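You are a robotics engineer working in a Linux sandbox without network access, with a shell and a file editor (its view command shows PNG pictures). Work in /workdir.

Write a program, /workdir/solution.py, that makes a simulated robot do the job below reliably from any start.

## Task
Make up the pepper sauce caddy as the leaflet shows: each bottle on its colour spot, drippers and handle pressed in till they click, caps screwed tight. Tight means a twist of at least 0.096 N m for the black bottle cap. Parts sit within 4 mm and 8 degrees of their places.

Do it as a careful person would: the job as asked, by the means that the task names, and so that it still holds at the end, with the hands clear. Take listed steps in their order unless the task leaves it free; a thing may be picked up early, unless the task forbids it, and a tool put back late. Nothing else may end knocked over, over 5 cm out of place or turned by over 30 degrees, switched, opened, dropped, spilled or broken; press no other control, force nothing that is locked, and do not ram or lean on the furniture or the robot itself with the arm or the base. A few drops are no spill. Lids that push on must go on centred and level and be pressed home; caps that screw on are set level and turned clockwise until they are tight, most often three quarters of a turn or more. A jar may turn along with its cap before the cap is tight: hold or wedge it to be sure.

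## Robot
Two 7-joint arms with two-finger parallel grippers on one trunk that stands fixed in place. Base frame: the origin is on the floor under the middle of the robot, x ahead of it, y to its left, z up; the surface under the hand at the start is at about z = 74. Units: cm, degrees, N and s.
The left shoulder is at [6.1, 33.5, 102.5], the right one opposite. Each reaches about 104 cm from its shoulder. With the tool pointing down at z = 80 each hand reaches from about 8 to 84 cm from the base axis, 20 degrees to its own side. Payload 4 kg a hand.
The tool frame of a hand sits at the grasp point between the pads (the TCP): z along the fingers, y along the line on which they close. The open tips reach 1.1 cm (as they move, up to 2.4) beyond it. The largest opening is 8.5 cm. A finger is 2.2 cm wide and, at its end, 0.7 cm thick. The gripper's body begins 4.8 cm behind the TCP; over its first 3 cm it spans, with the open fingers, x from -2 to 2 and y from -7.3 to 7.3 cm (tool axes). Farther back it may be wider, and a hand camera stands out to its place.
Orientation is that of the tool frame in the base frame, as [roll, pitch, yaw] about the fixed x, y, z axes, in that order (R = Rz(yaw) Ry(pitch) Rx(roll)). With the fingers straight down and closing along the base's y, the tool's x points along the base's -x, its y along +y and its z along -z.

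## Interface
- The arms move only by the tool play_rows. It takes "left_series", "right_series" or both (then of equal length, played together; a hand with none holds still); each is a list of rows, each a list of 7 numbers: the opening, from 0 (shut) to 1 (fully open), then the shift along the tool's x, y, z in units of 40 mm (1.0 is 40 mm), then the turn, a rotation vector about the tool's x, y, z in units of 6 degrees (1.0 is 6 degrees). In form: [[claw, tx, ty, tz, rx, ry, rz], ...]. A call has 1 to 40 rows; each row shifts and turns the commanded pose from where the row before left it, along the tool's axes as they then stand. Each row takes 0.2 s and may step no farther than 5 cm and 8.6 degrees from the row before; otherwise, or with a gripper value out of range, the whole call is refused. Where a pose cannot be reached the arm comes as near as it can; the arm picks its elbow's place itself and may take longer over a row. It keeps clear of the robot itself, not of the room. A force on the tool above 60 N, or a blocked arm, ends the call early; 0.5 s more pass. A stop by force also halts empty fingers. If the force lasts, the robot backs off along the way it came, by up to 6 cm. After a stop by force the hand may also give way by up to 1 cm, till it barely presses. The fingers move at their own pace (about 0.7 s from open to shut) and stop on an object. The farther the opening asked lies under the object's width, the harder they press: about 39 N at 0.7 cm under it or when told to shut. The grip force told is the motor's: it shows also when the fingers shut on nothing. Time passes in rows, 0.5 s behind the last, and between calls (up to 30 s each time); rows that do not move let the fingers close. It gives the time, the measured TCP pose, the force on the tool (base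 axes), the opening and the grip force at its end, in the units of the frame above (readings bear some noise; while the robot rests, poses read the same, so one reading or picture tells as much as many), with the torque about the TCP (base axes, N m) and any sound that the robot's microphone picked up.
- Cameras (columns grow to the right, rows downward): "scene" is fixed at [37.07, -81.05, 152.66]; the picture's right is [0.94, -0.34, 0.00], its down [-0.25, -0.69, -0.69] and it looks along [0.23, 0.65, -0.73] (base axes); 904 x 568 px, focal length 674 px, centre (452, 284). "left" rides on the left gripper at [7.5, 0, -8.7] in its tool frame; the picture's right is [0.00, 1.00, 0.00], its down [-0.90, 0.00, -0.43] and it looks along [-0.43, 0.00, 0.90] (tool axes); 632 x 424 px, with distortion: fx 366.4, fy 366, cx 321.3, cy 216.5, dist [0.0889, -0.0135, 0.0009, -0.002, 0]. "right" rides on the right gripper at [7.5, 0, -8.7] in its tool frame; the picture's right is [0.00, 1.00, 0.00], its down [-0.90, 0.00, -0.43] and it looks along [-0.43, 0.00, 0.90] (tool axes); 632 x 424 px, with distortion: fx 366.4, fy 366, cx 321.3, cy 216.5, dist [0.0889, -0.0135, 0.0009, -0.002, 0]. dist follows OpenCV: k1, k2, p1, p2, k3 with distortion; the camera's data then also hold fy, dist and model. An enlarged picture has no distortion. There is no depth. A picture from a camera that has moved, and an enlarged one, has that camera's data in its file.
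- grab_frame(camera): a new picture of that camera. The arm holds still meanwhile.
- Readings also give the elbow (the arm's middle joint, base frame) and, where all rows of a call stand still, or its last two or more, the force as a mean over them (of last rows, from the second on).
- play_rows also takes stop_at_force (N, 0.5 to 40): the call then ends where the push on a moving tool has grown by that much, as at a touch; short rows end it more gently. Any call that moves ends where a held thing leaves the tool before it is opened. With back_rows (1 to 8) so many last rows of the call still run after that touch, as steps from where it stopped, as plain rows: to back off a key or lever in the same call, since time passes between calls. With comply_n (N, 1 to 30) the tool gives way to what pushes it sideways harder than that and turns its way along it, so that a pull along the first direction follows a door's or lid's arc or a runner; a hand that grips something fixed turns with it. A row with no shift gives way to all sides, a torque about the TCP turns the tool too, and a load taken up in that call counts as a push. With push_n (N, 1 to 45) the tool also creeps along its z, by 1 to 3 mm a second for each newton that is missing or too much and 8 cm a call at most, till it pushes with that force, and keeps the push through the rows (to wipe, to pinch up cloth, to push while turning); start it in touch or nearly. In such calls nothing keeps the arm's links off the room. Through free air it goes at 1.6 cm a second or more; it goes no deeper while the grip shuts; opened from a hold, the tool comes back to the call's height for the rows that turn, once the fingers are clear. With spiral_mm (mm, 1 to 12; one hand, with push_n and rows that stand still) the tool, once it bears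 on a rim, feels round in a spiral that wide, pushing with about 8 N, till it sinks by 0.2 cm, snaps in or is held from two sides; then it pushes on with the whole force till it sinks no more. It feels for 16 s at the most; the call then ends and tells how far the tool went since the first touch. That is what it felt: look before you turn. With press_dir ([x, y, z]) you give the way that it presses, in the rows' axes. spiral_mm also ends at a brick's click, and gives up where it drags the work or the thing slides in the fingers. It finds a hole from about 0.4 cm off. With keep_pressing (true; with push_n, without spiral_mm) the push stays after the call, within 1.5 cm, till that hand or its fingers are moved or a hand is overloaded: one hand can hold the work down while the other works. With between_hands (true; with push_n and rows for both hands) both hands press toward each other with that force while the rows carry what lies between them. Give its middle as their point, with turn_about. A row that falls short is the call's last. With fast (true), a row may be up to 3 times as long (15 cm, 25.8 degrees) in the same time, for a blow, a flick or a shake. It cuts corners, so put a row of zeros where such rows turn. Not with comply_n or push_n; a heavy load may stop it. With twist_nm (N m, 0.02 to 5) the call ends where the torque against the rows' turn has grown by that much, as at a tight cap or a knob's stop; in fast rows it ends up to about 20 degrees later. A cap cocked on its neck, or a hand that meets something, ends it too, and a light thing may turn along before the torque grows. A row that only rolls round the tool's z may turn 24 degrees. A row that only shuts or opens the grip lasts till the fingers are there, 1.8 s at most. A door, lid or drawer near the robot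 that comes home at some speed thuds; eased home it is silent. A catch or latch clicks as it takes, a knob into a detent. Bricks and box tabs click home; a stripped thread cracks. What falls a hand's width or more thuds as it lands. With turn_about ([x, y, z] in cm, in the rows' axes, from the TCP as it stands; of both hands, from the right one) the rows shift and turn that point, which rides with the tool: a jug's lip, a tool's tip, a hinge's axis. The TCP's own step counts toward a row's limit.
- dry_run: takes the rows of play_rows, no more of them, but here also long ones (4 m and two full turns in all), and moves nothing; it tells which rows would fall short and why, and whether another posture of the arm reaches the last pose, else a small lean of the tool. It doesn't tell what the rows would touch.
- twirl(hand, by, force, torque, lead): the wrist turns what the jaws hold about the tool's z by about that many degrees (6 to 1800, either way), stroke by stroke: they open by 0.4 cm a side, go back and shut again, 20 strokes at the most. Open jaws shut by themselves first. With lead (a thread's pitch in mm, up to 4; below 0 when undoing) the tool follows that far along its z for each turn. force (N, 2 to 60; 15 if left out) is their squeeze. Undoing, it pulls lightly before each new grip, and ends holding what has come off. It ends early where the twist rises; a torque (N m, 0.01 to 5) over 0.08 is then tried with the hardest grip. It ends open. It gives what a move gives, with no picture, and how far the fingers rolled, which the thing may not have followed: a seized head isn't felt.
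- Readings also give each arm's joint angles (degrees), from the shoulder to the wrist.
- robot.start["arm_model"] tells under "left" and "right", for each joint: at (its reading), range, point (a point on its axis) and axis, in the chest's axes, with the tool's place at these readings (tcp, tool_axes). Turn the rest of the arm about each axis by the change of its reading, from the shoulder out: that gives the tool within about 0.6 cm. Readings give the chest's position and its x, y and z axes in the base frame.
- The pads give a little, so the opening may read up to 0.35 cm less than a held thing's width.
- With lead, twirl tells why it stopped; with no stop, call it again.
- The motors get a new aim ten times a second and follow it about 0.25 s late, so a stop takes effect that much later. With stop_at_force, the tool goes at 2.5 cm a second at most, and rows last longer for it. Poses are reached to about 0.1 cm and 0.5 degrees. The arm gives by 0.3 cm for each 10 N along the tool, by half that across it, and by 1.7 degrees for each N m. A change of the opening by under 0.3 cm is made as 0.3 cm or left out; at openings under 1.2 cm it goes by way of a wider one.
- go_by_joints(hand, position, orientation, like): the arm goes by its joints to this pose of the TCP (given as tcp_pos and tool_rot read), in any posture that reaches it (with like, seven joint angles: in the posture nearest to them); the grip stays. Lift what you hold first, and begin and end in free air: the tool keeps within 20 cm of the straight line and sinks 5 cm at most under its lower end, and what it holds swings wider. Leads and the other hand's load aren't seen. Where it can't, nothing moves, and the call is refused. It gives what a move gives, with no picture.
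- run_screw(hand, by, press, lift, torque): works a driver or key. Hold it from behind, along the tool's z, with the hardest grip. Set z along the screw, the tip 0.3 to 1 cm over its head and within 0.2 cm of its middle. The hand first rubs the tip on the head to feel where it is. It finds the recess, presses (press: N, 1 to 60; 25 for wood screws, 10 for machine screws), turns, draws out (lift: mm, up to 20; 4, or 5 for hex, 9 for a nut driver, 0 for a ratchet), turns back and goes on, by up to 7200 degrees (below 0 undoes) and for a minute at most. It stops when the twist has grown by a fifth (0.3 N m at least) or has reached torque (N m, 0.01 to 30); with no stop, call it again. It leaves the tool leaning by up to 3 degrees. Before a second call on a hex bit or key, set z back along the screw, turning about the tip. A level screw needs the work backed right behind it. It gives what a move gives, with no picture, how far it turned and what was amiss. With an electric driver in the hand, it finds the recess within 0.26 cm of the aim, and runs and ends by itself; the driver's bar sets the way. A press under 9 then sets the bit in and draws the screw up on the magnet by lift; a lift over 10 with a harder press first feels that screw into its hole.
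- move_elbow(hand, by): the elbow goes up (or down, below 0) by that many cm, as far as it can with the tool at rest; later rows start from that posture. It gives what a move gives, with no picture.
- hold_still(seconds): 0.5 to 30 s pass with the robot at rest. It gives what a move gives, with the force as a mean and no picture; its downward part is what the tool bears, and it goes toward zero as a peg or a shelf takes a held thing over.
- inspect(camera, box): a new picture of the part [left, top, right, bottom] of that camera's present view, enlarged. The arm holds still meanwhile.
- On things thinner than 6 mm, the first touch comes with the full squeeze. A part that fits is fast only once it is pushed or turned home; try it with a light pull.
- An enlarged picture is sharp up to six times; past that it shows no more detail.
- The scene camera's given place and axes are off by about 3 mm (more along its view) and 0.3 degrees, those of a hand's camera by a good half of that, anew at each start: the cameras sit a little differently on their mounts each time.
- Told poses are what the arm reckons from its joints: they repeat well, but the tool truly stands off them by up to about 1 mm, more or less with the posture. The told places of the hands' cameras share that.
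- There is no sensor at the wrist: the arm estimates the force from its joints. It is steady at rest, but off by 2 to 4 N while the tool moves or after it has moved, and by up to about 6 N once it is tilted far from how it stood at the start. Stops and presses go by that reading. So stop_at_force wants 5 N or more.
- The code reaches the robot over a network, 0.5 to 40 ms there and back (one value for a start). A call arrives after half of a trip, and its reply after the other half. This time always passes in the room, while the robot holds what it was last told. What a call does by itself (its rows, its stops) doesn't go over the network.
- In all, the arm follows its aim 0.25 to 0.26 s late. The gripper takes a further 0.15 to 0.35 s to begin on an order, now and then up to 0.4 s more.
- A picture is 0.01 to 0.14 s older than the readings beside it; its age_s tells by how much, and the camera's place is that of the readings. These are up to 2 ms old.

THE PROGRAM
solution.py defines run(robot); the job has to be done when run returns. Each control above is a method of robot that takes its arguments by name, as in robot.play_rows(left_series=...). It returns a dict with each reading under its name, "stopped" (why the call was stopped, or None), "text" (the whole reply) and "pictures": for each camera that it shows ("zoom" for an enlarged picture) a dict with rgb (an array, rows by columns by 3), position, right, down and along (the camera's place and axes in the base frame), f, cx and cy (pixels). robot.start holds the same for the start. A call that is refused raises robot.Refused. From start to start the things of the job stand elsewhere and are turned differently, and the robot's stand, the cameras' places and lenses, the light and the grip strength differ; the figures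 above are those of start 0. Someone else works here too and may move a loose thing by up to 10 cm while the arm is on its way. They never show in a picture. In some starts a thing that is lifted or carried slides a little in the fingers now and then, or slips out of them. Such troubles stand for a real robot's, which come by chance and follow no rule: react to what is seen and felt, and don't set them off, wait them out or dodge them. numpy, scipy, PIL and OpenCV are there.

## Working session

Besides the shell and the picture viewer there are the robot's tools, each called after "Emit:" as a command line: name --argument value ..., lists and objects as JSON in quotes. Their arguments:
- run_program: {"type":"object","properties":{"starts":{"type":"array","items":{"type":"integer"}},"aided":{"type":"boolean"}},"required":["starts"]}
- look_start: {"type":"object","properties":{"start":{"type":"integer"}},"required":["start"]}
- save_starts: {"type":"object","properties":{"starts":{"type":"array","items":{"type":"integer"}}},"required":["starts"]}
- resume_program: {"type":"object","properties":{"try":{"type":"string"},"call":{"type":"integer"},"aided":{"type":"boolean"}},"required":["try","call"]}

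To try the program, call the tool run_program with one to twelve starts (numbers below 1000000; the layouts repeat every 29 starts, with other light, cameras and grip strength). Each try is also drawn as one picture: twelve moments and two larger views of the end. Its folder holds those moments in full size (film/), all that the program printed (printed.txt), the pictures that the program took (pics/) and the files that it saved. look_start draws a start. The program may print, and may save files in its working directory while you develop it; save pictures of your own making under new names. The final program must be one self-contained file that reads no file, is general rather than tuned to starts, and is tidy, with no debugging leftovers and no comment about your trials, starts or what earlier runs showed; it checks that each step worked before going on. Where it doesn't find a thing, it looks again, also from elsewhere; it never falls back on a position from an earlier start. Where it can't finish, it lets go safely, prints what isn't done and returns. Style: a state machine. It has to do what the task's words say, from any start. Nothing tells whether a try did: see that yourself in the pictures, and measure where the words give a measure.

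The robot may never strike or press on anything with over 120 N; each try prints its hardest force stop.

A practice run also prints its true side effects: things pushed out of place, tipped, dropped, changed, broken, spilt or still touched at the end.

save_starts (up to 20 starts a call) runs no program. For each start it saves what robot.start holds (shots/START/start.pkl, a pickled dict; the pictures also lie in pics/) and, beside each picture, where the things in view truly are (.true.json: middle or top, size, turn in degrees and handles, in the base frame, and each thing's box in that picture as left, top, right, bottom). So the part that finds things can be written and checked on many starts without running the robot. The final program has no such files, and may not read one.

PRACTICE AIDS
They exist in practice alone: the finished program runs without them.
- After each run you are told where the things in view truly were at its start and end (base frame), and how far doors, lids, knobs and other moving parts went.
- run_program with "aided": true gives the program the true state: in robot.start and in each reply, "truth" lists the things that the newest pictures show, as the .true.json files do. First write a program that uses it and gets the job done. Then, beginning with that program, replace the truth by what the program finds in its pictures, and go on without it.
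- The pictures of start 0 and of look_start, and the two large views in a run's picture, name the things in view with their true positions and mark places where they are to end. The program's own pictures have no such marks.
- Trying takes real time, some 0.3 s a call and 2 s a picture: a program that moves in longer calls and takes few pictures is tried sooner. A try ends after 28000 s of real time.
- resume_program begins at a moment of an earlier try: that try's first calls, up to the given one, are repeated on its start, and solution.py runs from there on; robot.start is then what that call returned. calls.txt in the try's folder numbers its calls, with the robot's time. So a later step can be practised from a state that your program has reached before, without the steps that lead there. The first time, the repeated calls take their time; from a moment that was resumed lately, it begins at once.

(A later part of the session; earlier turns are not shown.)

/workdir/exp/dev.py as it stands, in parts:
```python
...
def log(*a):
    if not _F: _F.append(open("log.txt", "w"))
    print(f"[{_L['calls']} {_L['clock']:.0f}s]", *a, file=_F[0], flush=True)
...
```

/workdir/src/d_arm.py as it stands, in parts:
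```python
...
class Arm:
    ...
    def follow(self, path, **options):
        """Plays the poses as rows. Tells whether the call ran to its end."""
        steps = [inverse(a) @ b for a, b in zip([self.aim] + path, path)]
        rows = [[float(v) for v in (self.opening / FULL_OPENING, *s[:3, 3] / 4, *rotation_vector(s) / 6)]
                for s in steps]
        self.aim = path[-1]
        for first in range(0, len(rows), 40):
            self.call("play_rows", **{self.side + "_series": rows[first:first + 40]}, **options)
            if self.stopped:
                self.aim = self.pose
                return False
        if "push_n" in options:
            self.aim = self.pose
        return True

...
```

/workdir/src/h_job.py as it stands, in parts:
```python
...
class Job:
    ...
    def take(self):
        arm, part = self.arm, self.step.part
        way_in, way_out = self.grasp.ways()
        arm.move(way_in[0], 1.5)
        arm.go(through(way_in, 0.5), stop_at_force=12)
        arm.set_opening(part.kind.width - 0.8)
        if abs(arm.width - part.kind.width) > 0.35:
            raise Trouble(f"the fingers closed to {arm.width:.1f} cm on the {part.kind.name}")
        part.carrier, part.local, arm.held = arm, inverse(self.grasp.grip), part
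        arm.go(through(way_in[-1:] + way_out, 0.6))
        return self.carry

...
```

```bash
cd /workdir; for s in 0 13; do cut -c1-300 runs/008_start$s/log.txt | sed 's/the commanded pose is now the measured one//; s/play_rows //; s/stop_at_force/saf/'; echo; done
```

```text
[16 36s] survey 
[16 36s] plan == caddy: left lean 0 at [ 51.01 -21.44]
[18 56s]    #0 see caddy sup 0.85 [-0.12 -0.09 -0.15  0.    0.   -0.09] true gift cadd d[0.19 0.05 0.15] yaw0 tilt0
[22 63s] take w 1.01 F [-0.9 -1.1 -3.2]
[24 66s]    #1 load caddy sup 0.82 [-0.08  0.01 -0.01  0.34  0.1  -0.04] true gift cadd d[ 0.2  -0.03  0.03] yaw0 tilt1
[28 70s]      {'saf': 8} off [0.13 0.11 0.41] F [-1.6 -1.3 -0.8] T [ 0.24 -0.24 -0.01] w 1.01 | stopped in row 8 (left hand): the force on the tool changed by as much as was asked; the commanded pose now lies on the row's line, as far along as the tool got | stopped in row 8 (lef
[28 70s] insert left [ 0.03 -0.03 -0.1   0.14 -0.    0.14] misses 0
[31 73s]    #2 see caddy sup 0.87 [-0.01 -0.04 -0.11  0.04  0.03  0.15] true gift cadd d[0.2  0.04 0.11] yaw0 tilt0
[31 73s] plan == long divider: left lean 0 at [72.98 18.02]
[33 76s]    #3 see long divider sup 0.78 [ 0.15  0.18 -0.06 -0.71  0.    0.05] true long pale d[0.13 0.12 0.06] yaw-0 tilt0
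[37 83s] take w 0.81 F [-0.6  0.8 -0.2]
[39 87s]    #4 load long divider sup 0.71 [-0.1   0.05 -0.04  0.07 -0.06  0.02] true long pale d[ 0.2  -0.01  0.1 ] yaw0 tilt0
[40 87s]    #5 see caddy sup 0.83 [-0.    0.01 -0.01  0.   -0.   -0.  ] true gift cadd d[0.2  0.03 0.12] yaw0 tilt0
[46 97s]      {'saf': 8} off [-0.07  0.03  0.35] F [-0.1 -2.3  1.6] T [ 0.35 -0.15 -0.08] w 0.81 | stopped in row 23 (left hand): the force on the tool changed by as much as was asked; the commanded pose now lies on the row's line, as far along as the tool got | stopped in row 23
[46 97s] insert left [-0.   -0.02  0.05  0.07 -0.03 -0.07] misses 0
[49 99s]    #6 see long divider sup 0.91 [-0.06 -0.    0.1   0.06  0.36 -0.03] true long pale d[0.14 0.02 0.03] yaw0 tilt0
[49 99s] plan == short divider: left lean 0 at [77.47 18.33]
[51 104s]    #7 see short divider sup 0.62 [-0.04  0.1  -0.13  0.09  0.   -0.05] true short dar d[ 0.23 -0.08  0.13] yaw0 tilt0
[55 114s] take w 0.81 F [ 0.5 -0.9 -1.8]
[56 116s]      {} off [31.17 25.87  6.13] F [-0.8 -0.7 -2.9] T [ 0.08 -0.57 -0.08] w 0.0 | stopped in row 7 (left hand): the held thing left the tool;  | heard: thud / stopped in row 7 (left hand): the held thing left the tool; the commanded pose i
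[56 116s] TROUBLE the left arm was stopped: stopped in row 7 (left hand): the held thing left the tool; 
[56 116s] END real 261 left ['short divider', 'brown bottle', 'green bottle', 'yellow bottle', 'red bottle', 'dripper of the brown bottle', 'dripper of the green bottle', 'dripper of the yellow bottle', 'dripper of the red bottle', 'cap of the brown bottle', 'cap of the green bottle', 'cap of the ye

[7 18s]      go_by_joints {'position': [47.50692486350985, -2.5940844136390995, 108.61745159484626], 'orientation': [-180.0, 1.2722218725854067e-14, -160.00000000000003], 'like': [0, 25, 0, 80, 0, 80, 119.3542757191106]} off [  8.18 -26.56  -1.79] F [0.7 0.5 1.2] T [-0.26  0.12  0.17] w 8.52 | None 
[17 40s] survey 
[17 40s] plan == long divider: left lean 0 at [60.03 36.47]
[20 57s]    #0 see long divider sup 0.67 [-0.03  0.06 -0.04  0.19  0.    0.05] true long pale d[-0.19 -0.18  0.04] yaw-0 tilt0
[24 64s] take w 0.81 F [-1.2  0.8  1.3]
[26 69s]    #1 load long divider sup 0.68 [ 0.01 -0.11 -0.   -0.12  0.31 -0.23] true long pale d[-0.22  0.08 -0.01] yaw-0 tilt1
[27 69s]    #2 see caddy sup 0.84 [-0.12 -0.12 -0.04 -0.    0.    0.1 ] true gift cadd d[-0.28 -0.01  0.04] yaw0 tilt0
[29 72s]      {'saf': 8} off [0.   0.01 4.72] F [-1.  -1.5  2. ] T [ 0.15 -0.1   0.29] w 0.81 | stopped in row 9 (left hand): the force on the tool changed by as much as was asked; the commanded pose now lies on the row's line, as far along as the tool got | stopped in row 9 (lef
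[30 74s] insert left [ 0.01 -0.    6.43  0.02  0.01 -0.28] misses 1
[31 74s]    #3 load long divider sup 0.77 [ 0.06 -0.    0.01  0.06  0.07  0.07] true long pale d[-0.2   0.03  0.02] yaw-1 tilt0
[32 74s]    #4 see caddy sup 0.85 [-0.04  0.02  0.01  0.    0.   -0.02] true gift cadd d[-0.28  0.03  0.03] yaw0 tilt0
[34 77s]      {'saf': 8} off [ 0.1  -0.05  4.23] F [-0.2  1.8  0.6] T [-0.33 -0.21  0.09] w 0.81 | stopped in row 11 (left hand): the force on the tool changed by as much as was asked; the commanded pose now lies on the row's line, as far along as the tool got | stopped in row 11
[34 77s] insert left [-0.09 -0.05  3.93  0.05 -0.02 -0.33] misses 1
[37 80s]    #5 see long divider sup 0.62 [-0.12 -0.04 -0.    0.08 -0.1   0.3 ] true gift cadd d[-0.38  0.11 -0.77] yaw-0 tilt0
[37 80s] plan == short divider: left lean 10 at [64.14 34.66]
[39 85s]    #6 see short divider sup 0.79 [-0.03  0.07 -0.14  0.33  0.    0.11] true short dar d[-0.22 -0.15  0.14] yaw-0 tilt0
[43 95s] take w 0.81 F [ 0.3  0.6 -0.5]
[45 99s]    #7 load short divider sup 0.67 [-0.05  0.    0.05 -0.16 -0.34 -0.04] true short dar d[-0.11 -0.03  0.09] yaw-0 tilt0
[46 99s]    #8 see caddy sup 0.68 [ 0.15 -0.09 -0.04 -0.    0.   -0.02] true gift cadd d[-0.27 -0.14  0.07] yaw0 tilt0
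[49 104s]      {'saf': 8} off [0.01 0.05 3.8 ] F [ 0.  -0.4  1.3] T [-0.23  0.06  0.3 ] w 0.81 | stopped in row 12 (left hand): the force on the tool changed by as much as was asked; the commanded pose now lies on the row's line, as far along as the tool got | stopped in row 12 (
[49 104s] insert left [-0.13  0.02  3.5  -0.05 -0.04  0.17] misses 0
[52 106s]    #9 see short divider sup 0.27 [ 0.02 -0.01  0.03  0.04  0.03  0.23] true long pale d[-0.35  0.56 -0.06] yaw-0 tilt25
[52 106s] plan == brown bottle: left lean 0 at [44.5  44.32]
[54 110s]    #10 see brown bottle sup 0.65 [ 0.01 -0.12  0.01 -0.    0.    0.31] true brown sau d[-0.23 -0.2  -0.01] yaw-0 tilt0
[58 117s] take w 2.12 F [-0.7 -0.7 -1.4]
[60 121s]    #11 load brown bottle sup 0.51 [-0.21 -0.08  0.14  0.2  -0.63  3.21] true brown sau d[-0.05 -0.01  0.08] yaw3 tilt1
[61 121s]    #12 see caddy sup 0.08 [-0.09 -0.05 -0.03  0.    0.    2.46] true long pale d[ 1.13 -4.39  0.8 ] yaw3 tilt24
[61 121s] TROUBLE the caddy is not where it was
[61 121s] END real 286 left ['brown bottle', 'green bottle', 'yellow bottle', 'red bottle', 'dripper of the brown bottle', 'dripper of the green bottle', 'dripper of the yellow bottle', 'dripper of the red bottle', 'cap of the brown bottle', 'cap of the green bottle', 'cap of the yellow bottle', 'ca
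```

```bash
cd /workdir; cat > lg.sh <<'E'
#!/bin/bash
# lg.sh run from to : compact log
sed -E 's/; the commanded pose (is now the measured one|now lies on the row.s line, as far along as the tool got)//g; s/play_rows //; s/stop_at_force/saf/; s/stopped in row ([0-9]+) \([a-z]+ hand\): the force on the tool changed by as much as was asked/STOP\1/g; s/\[ +/[/g; s/ +/ /g; s/-0\. /0 /g; s/ 0\. / 0 /g; s/ \| None \|//' runs/$1/log.txt | sed -n "${2:-1},${3:-\$}p" | cut -c1-${4:-260}
E
chmod +x lg.sh; ./lg.sh 008_start4 63 200 420 | grep -v "see dripper\|take w" | head -100
```

```text
[145 254s] plan == dripper of the green bottle: left lean 10 at [70.15 -3.33]
[153 267s] #33 load dripper sup 0.59 [-0.06 -0.08 0.01 0.03 0.14 0 ] true white dri d[-0.01 -0.17 0.08] yaw0 tilt0
[154 267s] #34 see green bottle sup 0.83 [-0.04 0.08 0.03 0 0 0.48] true green sau d[-0.03 -0.1 0.01] yaw-0 tilt0
[160 275s] {'saf': 8} off [-0.05 -0.07 0.35] F [-2.4 1. 5.5] T [-0.22 0.04 0.06] w 2.07 
[160 275s] insert left [0 -0.04 0.06 -0.29 -0.47 -0.05] misses 0
[161 277s] {'saf': 30} off [0.08 -0.09 1.35] F [-5.4 4. 21.7] T [-0.34 -0.06 -0.1 ] w 2.07 heard: snap
[161 277s] press left [0.15 -0.08 -0.05 -0.64 -0.82 0.05] misses 0
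[165 281s] plan == dripper of the yellow bottle: left lean 10 at [73.69 7.12]
[173 296s] #37 load dripper sup 0.71 [-0.01 -0.06 0.03 0.01 0.38 0 ] true white dri d[-0.07 -0.1 0.06] yaw29 tilt1
[174 296s] #38 see yellow bottle sup 0.82 [-0.01 -0.04 0.03 0 0 -0.34] true yellow sa d[-0.02 -0.04 0.01] yaw1 tilt0
[178 302s] {'saf': 8} off [0.02 0.02 0.41] F [0.2 -0.1 -0.9] T [-0.09 -0.01 -0.08] w 2.07 | STOP14 | STOP14
[178 302s] insert left [0. 0.03 0.11 0.1 -0.07 -0.03] misses 0
[179 304s] {'saf': 30} off [0.1 -0.05 1.12] F [-2.2 2.4 14.6] T [-0.15 0.09 -0.06] w 2.07 
[179 304s] press left [0.14 -0.02 0.07 -0.26 -0.56 -0.01] misses 0
[180 306s] {} off [0.03 -0.03 -0.03] F [0.7 0.2 -0.4] T [-0.12 0.16 -0.14] w 3.51 heard: snap
[183 308s] plan == dripper of the red bottle: left lean 20 at [75.74 -3.3 ]
[191 324s] #41 load dripper sup 0.74 [0. -0.04 0 -0.01 0.11 0 ] true white dri d[-0.11 -0.11 0.01] yaw31 tilt2
[192 324s] #42 see red bottle sup 0.80 [-0.01 -0.07 0 0 0 0 ] true red sauce d[-0.07 -0.11 0.04] yaw0 tilt0
[196 330s] {'saf': 8} off [0.06 -0.02 0.43] F [-1.2 0.5 0.5] T [-0.04 0.07 0.12] w 2.07 | STOP14 | STOP14
[196 330s] insert left [0.05 0.04 0.13 0.27 0.28 0 ] misses 0
[197 332s] {'saf': 30} off [0.05 -0.07 1.05] F [-3.8 3.3 17.4] T [-0.05 -0.02 0.21] w 2.07 heard: snap
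[197 332s] press left [0.18 0.03 0 0.39 -0.4 0.11] misses 0
[201 336s] plan == cap of the brown bottle: left lean 0 at [54.2 -11.42]
[203 340s] #44 see cap sup 0.72 [0.11 0.09 -0.14 0 0 0 ] true black bot d[-0.11 -0.17 0.14] yaw-21 tilt0
[209 351s] #45 load cap sup 0.70 [-0.14 -0.07 -0.01 -0.01 0.44 0 ] true black bot d[0. -0.23 0.12] yaw-21 tilt0
[214 356s] {'saf': 8} off [0.06 -0.09 2.37] F [1.9 -0.6 -0.7] T [0.14 0.27 0.04] w 2.92 | STOP10 | STOP10
[215 358s] insert left [-0.05 0.06 6.71 0.16 0.21 -0.15] misses 1
[216 358s] #47 load cap sup 0.85 [0. -0.04 -0.02 -0.04 -0.01 0 ] true black bot d[0.04 -0.21 0.11] yaw-21 tilt0
[221 363s] {'saf': 8} off [-0.06 0.04 2.3 ] F [1.6 0.8 -2.8] T [-0.15 0.28 0.07] w 2.92 | STOP10 | STOP10
[222 365s] insert left [-0.01 -0.03 6.77 -0.13 -0.15 0.35] misses 2
[223 365s] #49 load cap sup 0.85 [0 0.01 0.01 -0.03 -0.43 0 ] true black bot d[-0.01 -0.22 0.18] yaw-21 tilt1
[227 370s] {'saf': 8} off [0 -0.02 1.55] F [0.1 -0.8 -1.2] T [0.05 -0.04 0.01] w 2.92 | STOP11 | STOP11
[227 370s] insert left [-0.02 0 1.25 -0.1 -0.13 0.25] misses 2
[228 440s] twirl {'by': 900, 'force': 20, 'torque': 0.15, 'lead': 3} off [-0.02 0.08 -0.65] F [0.7 -0.4 -2.1] T [0.01 -0.04 -0.08] w 4.37 | the twist at the wrist rose to the torque asked for | fingers rolled: 832.0 / strokes: 7 / stopped: the twist at the wrist rose to the torque asked for
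[228 440s] screw left [0.04 -0.22 0.61 -0.43 -0.88 -92.85] misses 2
[231 442s] #51 see cap sup 0.66 [0.07 -0.09 -0.28 -0.05 0.05 0 ] true black bot d[-0.1 -0.12 0.12] yaw10 tilt0
[231 442s] plan == cap of the green bottle: left lean 0 at [44.21 -11.22]
[233 446s] #52 see cap sup 0.69 [0.12 0.05 -0.13 0 0. 0 ] true black bot d[-0.13 -0.14 0.13] yaw-27 tilt0
[239 457s] #53 load cap sup 0.89 [-0.07 -0.01 0.03 0 0.18 0 ] true black bot d[-0.13 -0.16 0.17] yaw-27 tilt0
[244 463s] {'saf': 8} off [0 0.03 1.55] F [-0.1 -0.2 -1.1] T [-0.11 -0.1 0.13] w 2.89 | STOP12 | STOP12
[244 463s] insert left [0.04 0.02 1.25 0.3 -0.02 0.13] misses 0
[245 525s] twirl {'by': 900, 'force': 20, 'torque': 0.15, 'lead': 3} off [-0.07 -0.06 -0.53] F [1.1 0.7 -2.5] T [-0.28 0.06 -0.03] w 4.29 fingers rolled: 820.0 / strokes: 6
[245 525s] screw left [-0.09 -0.17 0.72 -0.21 0.1 -99.77] misses 0
[248 527s] #55 see cap sup 0.68 [-0.08 -0.11 -0.35 0 -0.03 0 ] true black bot d[-0.08 0 0.19] yaw-43 tilt0
[248 527s] plan == cap of the yellow bottle: right lean 0 at [55.75 -33.41]
[252 543s] #56 see cap sup 0.86 [0.01 0.15 -0.18 0 0 0. ] true black bot d[0.04 -0.25 0.18] yaw36 tilt0
[258 554s] #57 load cap sup 0.64 [-0.17 -0.08 0.01 0.01 -0.26 0 ] true black bot d[0.31 -0.21 0.22] yaw37 tilt0
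[261 558s] {'saf': 8} off [0.06 0.02 2.34] F [0. -1.1 0.1] T [0.07 -0.03 0.05] w 2.92 | STOP10 | STOP10
[262 560s] insert left [-0.05 -0.01 6.62 -0.29 -0.18 0.35] misses 1
[263 560s] #59 load cap sup 0.85 [0.01 -0.06 -0.02 -0.03 0.1 0 ] true black bot d[0.2 -0.26 0.19] yaw36 tilt0
[266 565s] {'saf': 8} off [0 0.02 1.55] F [0. -0.7 0.4] T [0.1 0.04 0.08] w 2.92 | STOP12 | STOP12
[266 565s] insert left [0.02 -0.01 1.24 -0.48 -0.26 0.35] misses 1
[267 635s] twirl {'by': 900, 'force': 20, 'torque': 0.15, 'lead': 3} off [-0.05 0.08 -0.53] F [0.5 -1.1 0.8] T [-0.01 -0.08 -0.09] w 4.45 | the twist at the wrist rose to the torque asked for | fingers rolled: 812.0 / strokes: 7 / stopped: the twist at the wrist rose to the torque asked for
[267 635s] screw left [0.2 -0.11 0.72 -0.12 -0.72 -72.55] misses 1
[270 637s] #61 see cap sup 0.77 [0.15 0.07 -0.34 0.01 0.08 0 ] true black bot d[-0.08 -0.19 0.18] yaw-7 tilt0
[270 637s] plan == cap of the red bottle: right lean 0 at [62.87 6.37]
[272 642s] #62 see cap sup 0.82 [-0.09 0.1 -0.19 0 0 0 ] true black bot d[0.12 -0.27 0.19] yaw-17 tilt0
[278 652s] #63 load cap sup 0.73 [-0.16 -0.07 -0.2 -0.01 -0.26 0 ] true black bot d[0.19 -0.24 0.12] yaw-16 tilt0
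[283 658s] {'saf': 8} off [0.08 0.03 2.37] F [0.2 0.3 1.1] T [-0.14 -0.08 -0.03] w 2.85 | STOP10 | STOP10
[284 659s] insert left [-0.01 -0.1 6.72 0.3 0.12 0.11] misses 1
[285 659s] #65 load cap sup 0.85 [0.01 -0.05 0.01 -0.03 0 0 ] true black bot d[0.15 -0.28 0.12] yaw-16 tilt0
[288 663s] {'saf': 8} off [0.03 -0.03 2.39] F [-0.2 -0.6 1.4] T [-0.08 -0.19 0.06] w 2.85 | STOP10 | STOP10
[289 665s] insert left [-0.1 -0.05 6.67 -0.19 -0.06 -0.5 ] misses 2
[290 665s] #67 load cap sup 0.91 [0.02 0.02 -0.03 0.02 -0.07 0 ] true black bot d[0.14 -0.29 0.15] yaw-15 tilt0
[293 670s] {'saf': 8} off [0.03 0 0.61] F [0.1 -1.1 1.3] T [0.06 -0.01 -0.03] w 2.85 | STOP17 | STOP17
[293 670s] insert left [0.04 0.08 0.31 0.04 -0.11 -0.49] misses 2
[294 740s] twirl {'by': 900, 'force': 20, 'torque': 0.15, 'lead': 3} off [0.02 -0.12 -0.51] F [1.2 -0.2 0.1] T [-0.06 0.01 0.01] w 4.29 | the twist at the wrist rose to the torque asked for | fingers rolled: 711.0 / strokes: 7 / stopped: the twist at the wrist rose to the torque asked for
[294 740s] screw left [-0.02 -0.13 -0.2 -0.12 -0.07 50.3 ] misses 2
[297 742s] #69 see cap sup 0.87 [-0.09 -0.01 -0.36 -0.07 -0.11 0 ] true black bot d[0.27 -0.16 0.22] yaw-24 tilt0
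[297 742s] plan == handle: left lean 20 at [81.79 29.28]
[301 756s] #70 see handle sup 0.76 [-0.04 0.03 -0.08 -0.41 0 0.08] true caddy han d[0.07 -0.12 0.08] yaw0 tilt0
[307 768s] #71 load handle sup 0.59 [-0.04 0.22 -0.22 -1.01 0.27 0 ] true caddy han d[0.54 0.03 0.06] yaw0 tilt3
[308 768s] #72 see caddy sup 0.76 [-0.01 0.14 0.02 0 0 -2.88] true gift cadd d[-0.06 -0.09 0.03] yaw0 tilt0
[310 769s] #73 load handle sup 0.64 [-0.05 0.08 -0.12 -0.33 -0.59 0 ] true caddy han d[0.56 -0.14 0 ] yaw-0 tilt4
[311 769s] #74 see caddy sup 0.81 [0. 0 0. 0 0 0.] true gift cadd d[-0.06 -0.09 0.03] yaw0 tilt0
[314 773s] {'saf': 8} off [0.06 -0.08 2.89] F [0.5 0.4 -0.7] T [-0.17 -0.02 -0.06] w 1.76 | STOP10 | STOP10
[315 774s] insert left [0.02 -0.03 3.75 -0.14 -0.2 0.09] misses 1
[316 774s] #75 load handle sup 0.65 [-0.08 -0.05 -0.03 0.22 -0.24 0 ] true caddy han d[0.43 -0.15 -0.07] yaw-0 tilt4
[317 774s] #76 see caddy sup 0.82 [-0.01 0.02 0.01 0 0 -0.01] true gift cadd d[-0.04 -0.08 0.01] yaw0 tilt0
[323 780s] {'saf': 8} off [-0.03 0.08 2.91] F [0.5 -1.9 -0.6] T [0.36 0 0.08] w 1.76 | STOP9 | STOP9
[324 781s] insert left [0.02 0.02 3.82 0.08 0.02 0.19] misses 2
[325 781s] #77 load handle sup 0.63 [-0.04 0.26 -0.13 -1.2 -0.2 -0.03] true caddy han d[0.73 -0.2 -0.14] yaw-0 tilt4
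[326 781s] #78 see caddy sup 0.79 [-0.01 -0.02 0.02 0 0 -0.01] true gift cadd d[-0.06 -0.07 0 ] yaw0 tilt0
[331 786s] {'saf': 8} off [0.01 -0.12 2.9 ] F [1.1 -0.6 -2.7] T [-0.07 -0.04 0.02] w 1.76 | STOP10 | STOP10
[332 787s] insert left [-0.12 -0.11 3.77 -0.33 0.2 -0.12] misses 3
[333 787s] #79 load handle sup 0.60 [-0.12 -0.29 0.12 1.26 -0.49 0.01] true caddy han d[0.23 -0.21 -0.07] yaw0 tilt4
[334 787s] #80 see caddy sup 0.83 [-0.01 0.02 -0.01 0 0 0 ] true gift cadd d[-0.04 -0.06 0.01] yaw0 tilt0
[340 793s] {'saf': 8} off [-0.03 0.1 2.9 ] F [-0.3 -0.7 -1. ] T [0. -0.15 0.18] w 1.76 | STOP9 | STOP9
[341 794s] insert left [0.16 -0.03 3.82 -0.07 -0.35 0.07] misses 4
[342 794s] #81 load handle sup 0.71 [0.2 0.04 0.01 -0.17 0.82 0.01] true caddy han d[0.42 0.19 -0.09] yaw0 tilt3
[343 794s] #82 see caddy sup 0.78 [-0.01 -0.03 -0.01 0 0 0 ] true gift cadd d[-0.06 -0.06 0.01] yaw0 tilt0
[347 799s] {'saf': 8} off [-0.01 -0.02 2.96] F [-0.8 -0.2 -2.2] T [-0.26 -0.29 0.02] w 1.76 | STOP9 | STOP9
[348 800s] insert left [0.02 0.01 3.74 0.26 -0.11 0.27] misses 5
[349 800s] #83 load handle sup 0.65 [-0.18 -0.02 -0.04 0.06 -0.7 -0.01] true caddy han d[0.32 -0.22 -0.06] yaw-0 tilt4
[350 800s] #84 see caddy sup 0.80 [0.04 -0.01 0 0 0 0 ] true gift cadd d[-0.08 -0.09 0.01] yaw0 tilt0
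[356 806s] {'saf': 8} off [-0.07 -0.04 2.91] F [1.8 -0.3 -4.7] T [-0.08 -0.12 0.04] w 1.76 | STOP9 | STOP9
[357 807s] insert left [0 -0.05 3.8 -0.19 0.04 0.03] misses 6
[358 807s] #85 load handle sup 0.65 [-0.07 0.17 -0.13 -0.76 -0.3 -0.01] true caddy han d[0.58 -0.18 -0.05] yaw0 tilt3
[359 807s] #86 see caddy sup 0.80 [-0.02 0.01 0.02 0 0 0.04] true gift cadd d[-0.07 -0.07 0 ] yaw0 tilt0
[363 812s] {'saf': 8} off [-0.03 -0.06 2.97] F [1. -1.1 -3.4] T [0.01 -0.13 0.05] w 1.76 | STOP10 | STOP10
```

```bash
cd /workdir && ls && wc -l src/*.py exp/*.py && cat src/a_geom.py src/b_fit.py
```

```text
build.py
exp
lg.sh
mont.py
pics
pm.py
runs
shots
solution.py
src
start0
stats.py
tmp
   82 src/a_geom.py
  225 src/b_fit.py
  189 src/c_shapes.py
  207 src/d_arm.py
   76 src/e_kinds.py
  118 src/f_find.py
  121 src/g_plan.py
  310 src/h_job.py
   42 exp/base.py
   99 exp/dev.py
   54 exp/dims.py
   21 exp/e1.py
   46 exp/e2.py
   34 exp/e3.py
   39 exp/fake.py
   31 exp/lib.py
   31 exp/s1.py
   21 exp/t_find.py
   17 exp/t_survey.py
   24 exp/vis0.py
 1787 total
import functools
import itertools

import cv2
import numpy as np
from scipy.spatial.transform import Rotation

# ----------------------------------------------------------------------------
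# Frames (cm, degrees; poses are 4 x 4 matrices)
# ----------------------------------------------------------------------------

X, Y, Z = np.eye(3)


def frame(position=(0, 0, 0), rotation=np.eye(3)):
    pose = np.eye(4)
    pose[:3, :3], pose[:3, 3] = rotation, position
    return pose


def shift(x=0.0, y=0.0, z=0.0):
    return frame((x, y, z))


def turn(x=0.0, y=0.0, z=0.0):
    """The turn by a rotation vector given in degrees."""
    return frame(rotation=cv2.Rodrigues(np.radians([x, y, z], dtype=float))[0])


def nudge(six):
    return shift(*six[:3]) @ turn(*six[3:])


def inverse(pose):
    return frame(-pose[:3, :3].T @ pose[:3, 3], pose[:3, :3].T)


def apply(pose, points):
    return np.asarray(points, float) @ pose[:3, :3].T + pose[:3, 3]


def rotation_vector(pose):
    return Rotation.from_matrix(pose[:3, :3]).as_rotvec(degrees=True)


def heading(pose):
    return float(np.degrees(np.arctan2(pose[1, 0], pose[0, 0])))


def lean(pose):
    """The angle between a frame's z axis and the vertical."""
    return float(np.degrees(np.arccos(min(1.0, abs(pose[2, 2])))))


def wrap(angle, period=360.0):
    return (angle + period / 2) % period - period / 2


def norm(vectors):
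    return np.linalg.norm(vectors, axis=-1)


def unit(vectors):
    return vectors / np.maximum(norm(vectors), 1e-9)[..., None]


def apart(a, b):
    """The level distance between two poses."""
    return float(norm(a[:2, 3] - b[:2, 3]))


def mirrored(*values):
    return itertools.product(*[(-v, v) for v in values])


def lattice(xs, ys, zs):
    return np.array(list(itertools.product(xs, ys, zs)), float)


def circle(radius, height, count=12):
    angles = np.linspace(0, 2 * np.pi, count, endpoint=False)
    return np.stack([radius * np.cos(angles), radius * np.sin(angles), np.full(count, height)], 1)


# ----------------------------------------------------------------------------
# Shapes, pictures, and the fit of a shape's edges to pictures
# ----------------------------------------------------------------------------

class Shape:
    """A rigid thing: the edges that show in a picture, and its solids (glass hides nothing)."""

    def __init__(self, spacing):
        self.spacing = spacing
        self.points, self.tangents = np.zeros((0, 3)), np.zeros((0, 3))
        self.rods, self.boxes, self.drums, self.glass = [], [], [], []

    def _add(self, points, tangents):
        self.points = np.vstack([self.points, points])
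        self.tangents = np.vstack([self.tangents, np.broadcast_to(tangents, points.shape)])

    def _along(self, a, b):
        count = max(1, int(norm(b - a) / self.spacing))
        return a + np.outer((np.arange(count) + 1) / (count + 1), b - a)

    def line(self, *corners):
        corners = np.array(corners, float)
        for a, b in zip(corners, corners[1:]):
            self._add(self._along(a, b), unit(b - a))

    def ring(self, centre, radius, u=X, v=Y):
        count = max(12, int(2 * np.pi * radius / self.spacing))
        angles = np.linspace(0, 2 * np.pi, count, endpoint=False)[:, None]
        self._add(centre + radius * (np.cos(angles) * u + np.sin(angles) * v),
                  np.cos(angles) * v - np.sin(angles) * u)

    def rod(self, a, b, radius):
        """The two outlines of a cylinder, which depend on where it is seen from."""
        a, b = np.array(a, float), np.array(b, float)
        self.rods.append((self._along(a, b), unit(b - a), radius))

    def box(self, a, b):
        self.boxes.append((np.minimum(a, b), np.maximum(a, b)))

    def block(self, a, b):
        """A box whose top shows its four edges."""
        self.box(a, b)
        self.line((a[0], a[1], b[2]), (b[0], a[1], b[2]), b, (a[0], b[1], b[2]), (a[0], a[1], b[2]))

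    def drum(self, radius, bottom, top):
        self.drums.append((radius, bottom, top))

    def edges(self, eye):
        points, tangents = [self.points], [self.tangents]
        for axis_points, axis, radius in self.rods:
            across = eye - axis_points[0]
            across -= axis * (across @ axis)
            cosine = min(0.99, radius / max(norm(across), 1e-6))
            for side in (-1, 1):
                sideways = side * np.sqrt(1 - cosine ** 2) * np.cross(axis, unit(across))
                points.append(axis_points + radius * (cosine * unit(across) + sideways))
                tangents.append(np.broadcast_to(axis, axis_points.shape))
        return np.vstack(points), np.vstack(tangents)

    def hides(self, points, eye, grow=-0.02):
        """Which of the points the solids hide from the eye (all in the shape's frame)."""
        ray = eye - points
        ray = np.where(np.abs(ray) < 1e-9, 1e-9, ray)
        hidden = np.zeros(len(points), bool)
        for low, high in self.boxes:
            a, b = (low - grow - points) / ray, (high + grow - points) / ray
            enter, leave = np.minimum(a, b).max(1), np.maximum(a, b).min(1)
            hidden |= np.maximum(enter, 0) < np.minimum(leave, 1)
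        for radius, bottom, top in self.drums:
            a, b = (bottom - grow - points[:, 2]) / ray[:, 2], (top + grow - points[:, 2]) / ray[:, 2]
            enter, leave = np.maximum(np.minimum(a, b), 0), np.minimum(np.maximum(a, b), 1)
            nearest = -(points[:, :2] * ray[:, :2]).sum(1) / (ray[:, :2] ** 2).sum(1)
            nearest = np.minimum(np.maximum(nearest, enter), leave)
            hidden |= (enter < leave) & (norm(points[:, :2] + nearest[:, None] * ray[:, :2]) < radius + grow)
        return hidden

    def distance(self, points):
        """How far each point is from the nearest solid (below zero inside it)."""
        beyond = [np.abs(points - (low + high) / 2) - (high - low) / 2 for low, high in self.boxes]
        beyond += [np.stack([norm(points[..., :2]) - radius,
                             np.abs(points[..., 2] - (bottom + top) / 2) - (top - bottom) / 2], -1)
                   for radius, bottom, top in self.drums + self.glass]
        return np.min([norm(np.maximum(b, 0)) + np.minimum(b.max(-1), 0) for b in beyond], 0)

    def clouds(self, count=2):
        """For each solid, points on its outside."""
        angles = np.radians(np.arange(0, 360, 45))
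        return ([lattice(*np.linspace(low, high, count).T) for low, high in self.boxes]
                + [np.array([(radius * np.cos(a), radius * np.sin(a), z) for a in angles for z in (bottom, top)])
                   for radius, bottom, top in self.drums + self.glass])


class View:
    """A picture with its camera's pose (x right, y down, z along) and what stands in the way."""

    def __init__(self, picture, mount=np.eye(4)):
        axes = np.array([picture[k] for k in ("right", "down", "along")], float).T
        self.told = frame(picture["position"], Rotation.from_matrix(axes).as_matrix())
        self.pose = self.told @ mount
        self.rgb = picture["rgb"].astype(np.float32)
        self.focal = np.array([picture["f"], picture.get("fy", picture["f"])], float)
        self.centre = np.array([picture["cx"], picture["cy"]], float) - 0.5
        self.distortion = picture.get("dist")
        self.size = np.array(self.rgb.shape[1::-1])
        self.blockers = []

    @property
    def eye(self):
        return self.pose[:3, 3]

    def project(self, points):
        local = (points - self.eye) @ self.pose[:3, :3]
        xy = np.clip(local[..., :2] / np.maximum(local[..., 2:], 1e-3), -1.6, 1.6)
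        if self.distortion is not None:
            k1, k2, p1, p2, k3 = self.distortion
            x, y, r2 = xy[..., 0], xy[..., 1], np.minimum((xy ** 2).sum(-1), 2.0)
            gain = 1 + r2 * (k1 + r2 * (k2 + r2 * k3))
            xy = np.stack([x * gain + 2 * p1 * x * y + p2 * (r2 + 2 * x * x),
                           y * gain + p1 * (r2 + 2 * y * y) + 2 * p2 * x * y], -1)
        return xy * self.focal + self.centre

    def scale(self, point):
        """Pixels per cm at a point."""
        return self.focal[0] / max(1.0, (point - self.eye) @ self.pose[:3, 2])

    def inside(self, pixels, margin=2):
        return ((pixels >= margin) & (pixels < self.size - 1 - margin)).all(-1)

    def sees(self, points, margin=2):
        seen = self.inside(self.project(points), margin)
        for shape, pose, grow in self.blockers:
            back = inverse(pose)
            seen[seen] = ~shape.hides(apply(back, points[seen]), apply(back, self.eye), grow)
        return seen

    def sample(self, pixels, image=None):
        flat = pixels.reshape(len(pixels), -1, 2).astype(np.float32)
        image = self.rgb if image is None else image
        values = cv2.remap(image, flat, None, cv2.INTER_LINEAR, borderMode=cv2.BORDER_REPLICATE)
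        return values.reshape(pixels.shape[:-1] + image.shape[2:])


class EdgeProbe:
    """How strong an edge is at each distance across a shape's expected edges in one picture."""

    STEPS = 24

    def __init__(self, view, shape, pose, span):
        eye = apply(inverse(pose), view.eye)
        local, tangents = shape.edges(eye)
        points = apply(pose, local)
        pixels = view.project(points)
        scale = view.scale(points.mean(0))
        along = (view.project(points + 0.01 * tangents @ pose[:3, :3].T) - pixels) / (0.01 * scale)
        keep = view.sees(points, 5) & ~shape.hides(local, eye) & (norm(along) > 0.2)
        self.view, self.local, self.pixels, self.keep = view, local[keep], pixels[keep], keep
        self.count = int(keep.sum())
        self.step = max(0.5, span * scale / self.STEPS)
        self.pixel = 1 / scale
        along = unit(along[keep])
        self.normal = along[:, ::-1] * [1, -1]
        if not self.count:
            return
        across = np.arange(-self.STEPS - 6, self.STEPS + 7) * self.step
        width = np.linspace(-1, 1, 7) * min(5.0, 0.25 * shape.spacing * scale)
        grid = (self.pixels[:, None, None] + across[:, None, None] * self.normal[:, None, None]
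                + width[:, None] * along[:, None, None])
        profile = view.sample(grid).mean(2)
        profile = cv2.GaussianBlur(profile, (9, 1), max(0.8, 1.0 / self.step))
        slope = norm(profile[:, 2:] - profile[:, :-2]) / (2 * min(self.step, 1.0))
        slope = slope[:, 4:-4] * 120 / (60 + profile[:, 5:-5].mean(2))
        left, middle, right = slope[:, :-2], slope[:, 1:-1], slope[:, 2:]
        is_peak = (middle >= left) & (middle > right)
        between = 0.5 * (left - right) / np.minimum(left + right - 2 * middle, -1e-6)
        self.places = (np.arange(-self.STEPS, self.STEPS + 1) + between * is_peak) * self.step * self.pixel
        self.strength = is_peak * middle ** 2 / (middle ** 2 + 5.0 ** 2)

    def offsets(self, pose):
        """How far (cm) the edges of the shape in this pose lie across from the probed ones."""
        return ((self.view.project(apply(pose, self.local)) - self.pixels) * self.normal).sum(1) * self.pixel


def fit_edges(views, shape, pose_of, spread, tolerance=0.03, start=None):
    """Fits pose_of(numbers) to the pictures; spread is the doubt about each number.

    Gives the numbers, the share of the edges that the pictures bear out, and the numbers' doubt."""
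    spread = np.array(spread, float)
    numbers = np.zeros(len(spread)) if start is None else np.array(start, float)
    trials = np.random.default_rng(0).normal(size=(1500, len(spread)))
    support, doubt = 0.0, spread
    for stage, span in enumerate((None, 6 * tolerance, 4 * tolerance)):
        pose = pose_of(numbers)
        moved = [pose_of(numbers + step) for step in np.diag(spread * 0.01)]
        if span is None:
            corners = shape.edges(10 * Z)[0]
            reach = np.sqrt(sum(norm(apply(m, corners) - apply(pose, corners)).mean() ** 2 for m in moved))
            span = max(8 * tolerance, 200 * reach)
        probes = [p for p in (EdgeProbe(v, shape, pose, span) for v in views) if p.count]
        if sum(p.count for p in probes) < 8:
            return numbers, 0.0, spread
        slopes = np.vstack([np.stack([p.offsets(m) * 100 for m in moved], 1) for p in probes])
        places, strength = np.vstack([p.places for p in probes]), np.vstack([p.strength for p in probes])
        sharp = np.concatenate([np.full(p.count, max(tolerance, 0.9 * p.pixel)) for p in probes])
        prior, change = numbers / spread, np.zeros(len(spread))
        if stage == 0:
            cell = np.concatenate([np.full(p.count, p.step * p.pixel) for p in probes])
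            rows = np.arange(len(cell))
            for size, blur in ((1.0, 3.0), (0.4, 1.8), (0.15, 1.2)):
                field = np.pad(cv2.GaussianBlur(strength, (13, 1), blur), ((0, 0), (1, 1)))
                guesses = change + size * trials * (np.arange(len(trials)) > 0)[:, None]
                columns = np.rint(guesses @ slopes.T / cell).astype(int) + EdgeProbe.STEPS + 1
                score = field[rows, np.clip(columns, 0, field.shape[1] - 1)].mean(1)
                change = guesses[np.argmax(score * np.exp(-0.01 * norm(prior + guesses) ** 2))]
        for widen in (2.5, 2.0, 1.5, 1.2, 1.0, 1.0):
            misses = places - (slopes @ change)[:, None]
            pull = strength * np.exp(-0.5 * (misses / (widen * sharp[:, None])) ** 2)
            best = np.arange(len(pull)), pull.argmax(1)
            weight = pull[best] / (1.5 * sharp) ** 2
            normal = slopes.T @ (slopes * weight[:, None]) + np.eye(len(spread))
            change = change + np.linalg.solve(normal, slopes.T @ (weight * misses[best]) - prior - change)
        numbers = numbers + change * spread
        support, doubt = float(pull[best].mean()), np.sqrt(np.diag(np.linalg.inv(normal))) * spread
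    return numbers, support, doubt
```

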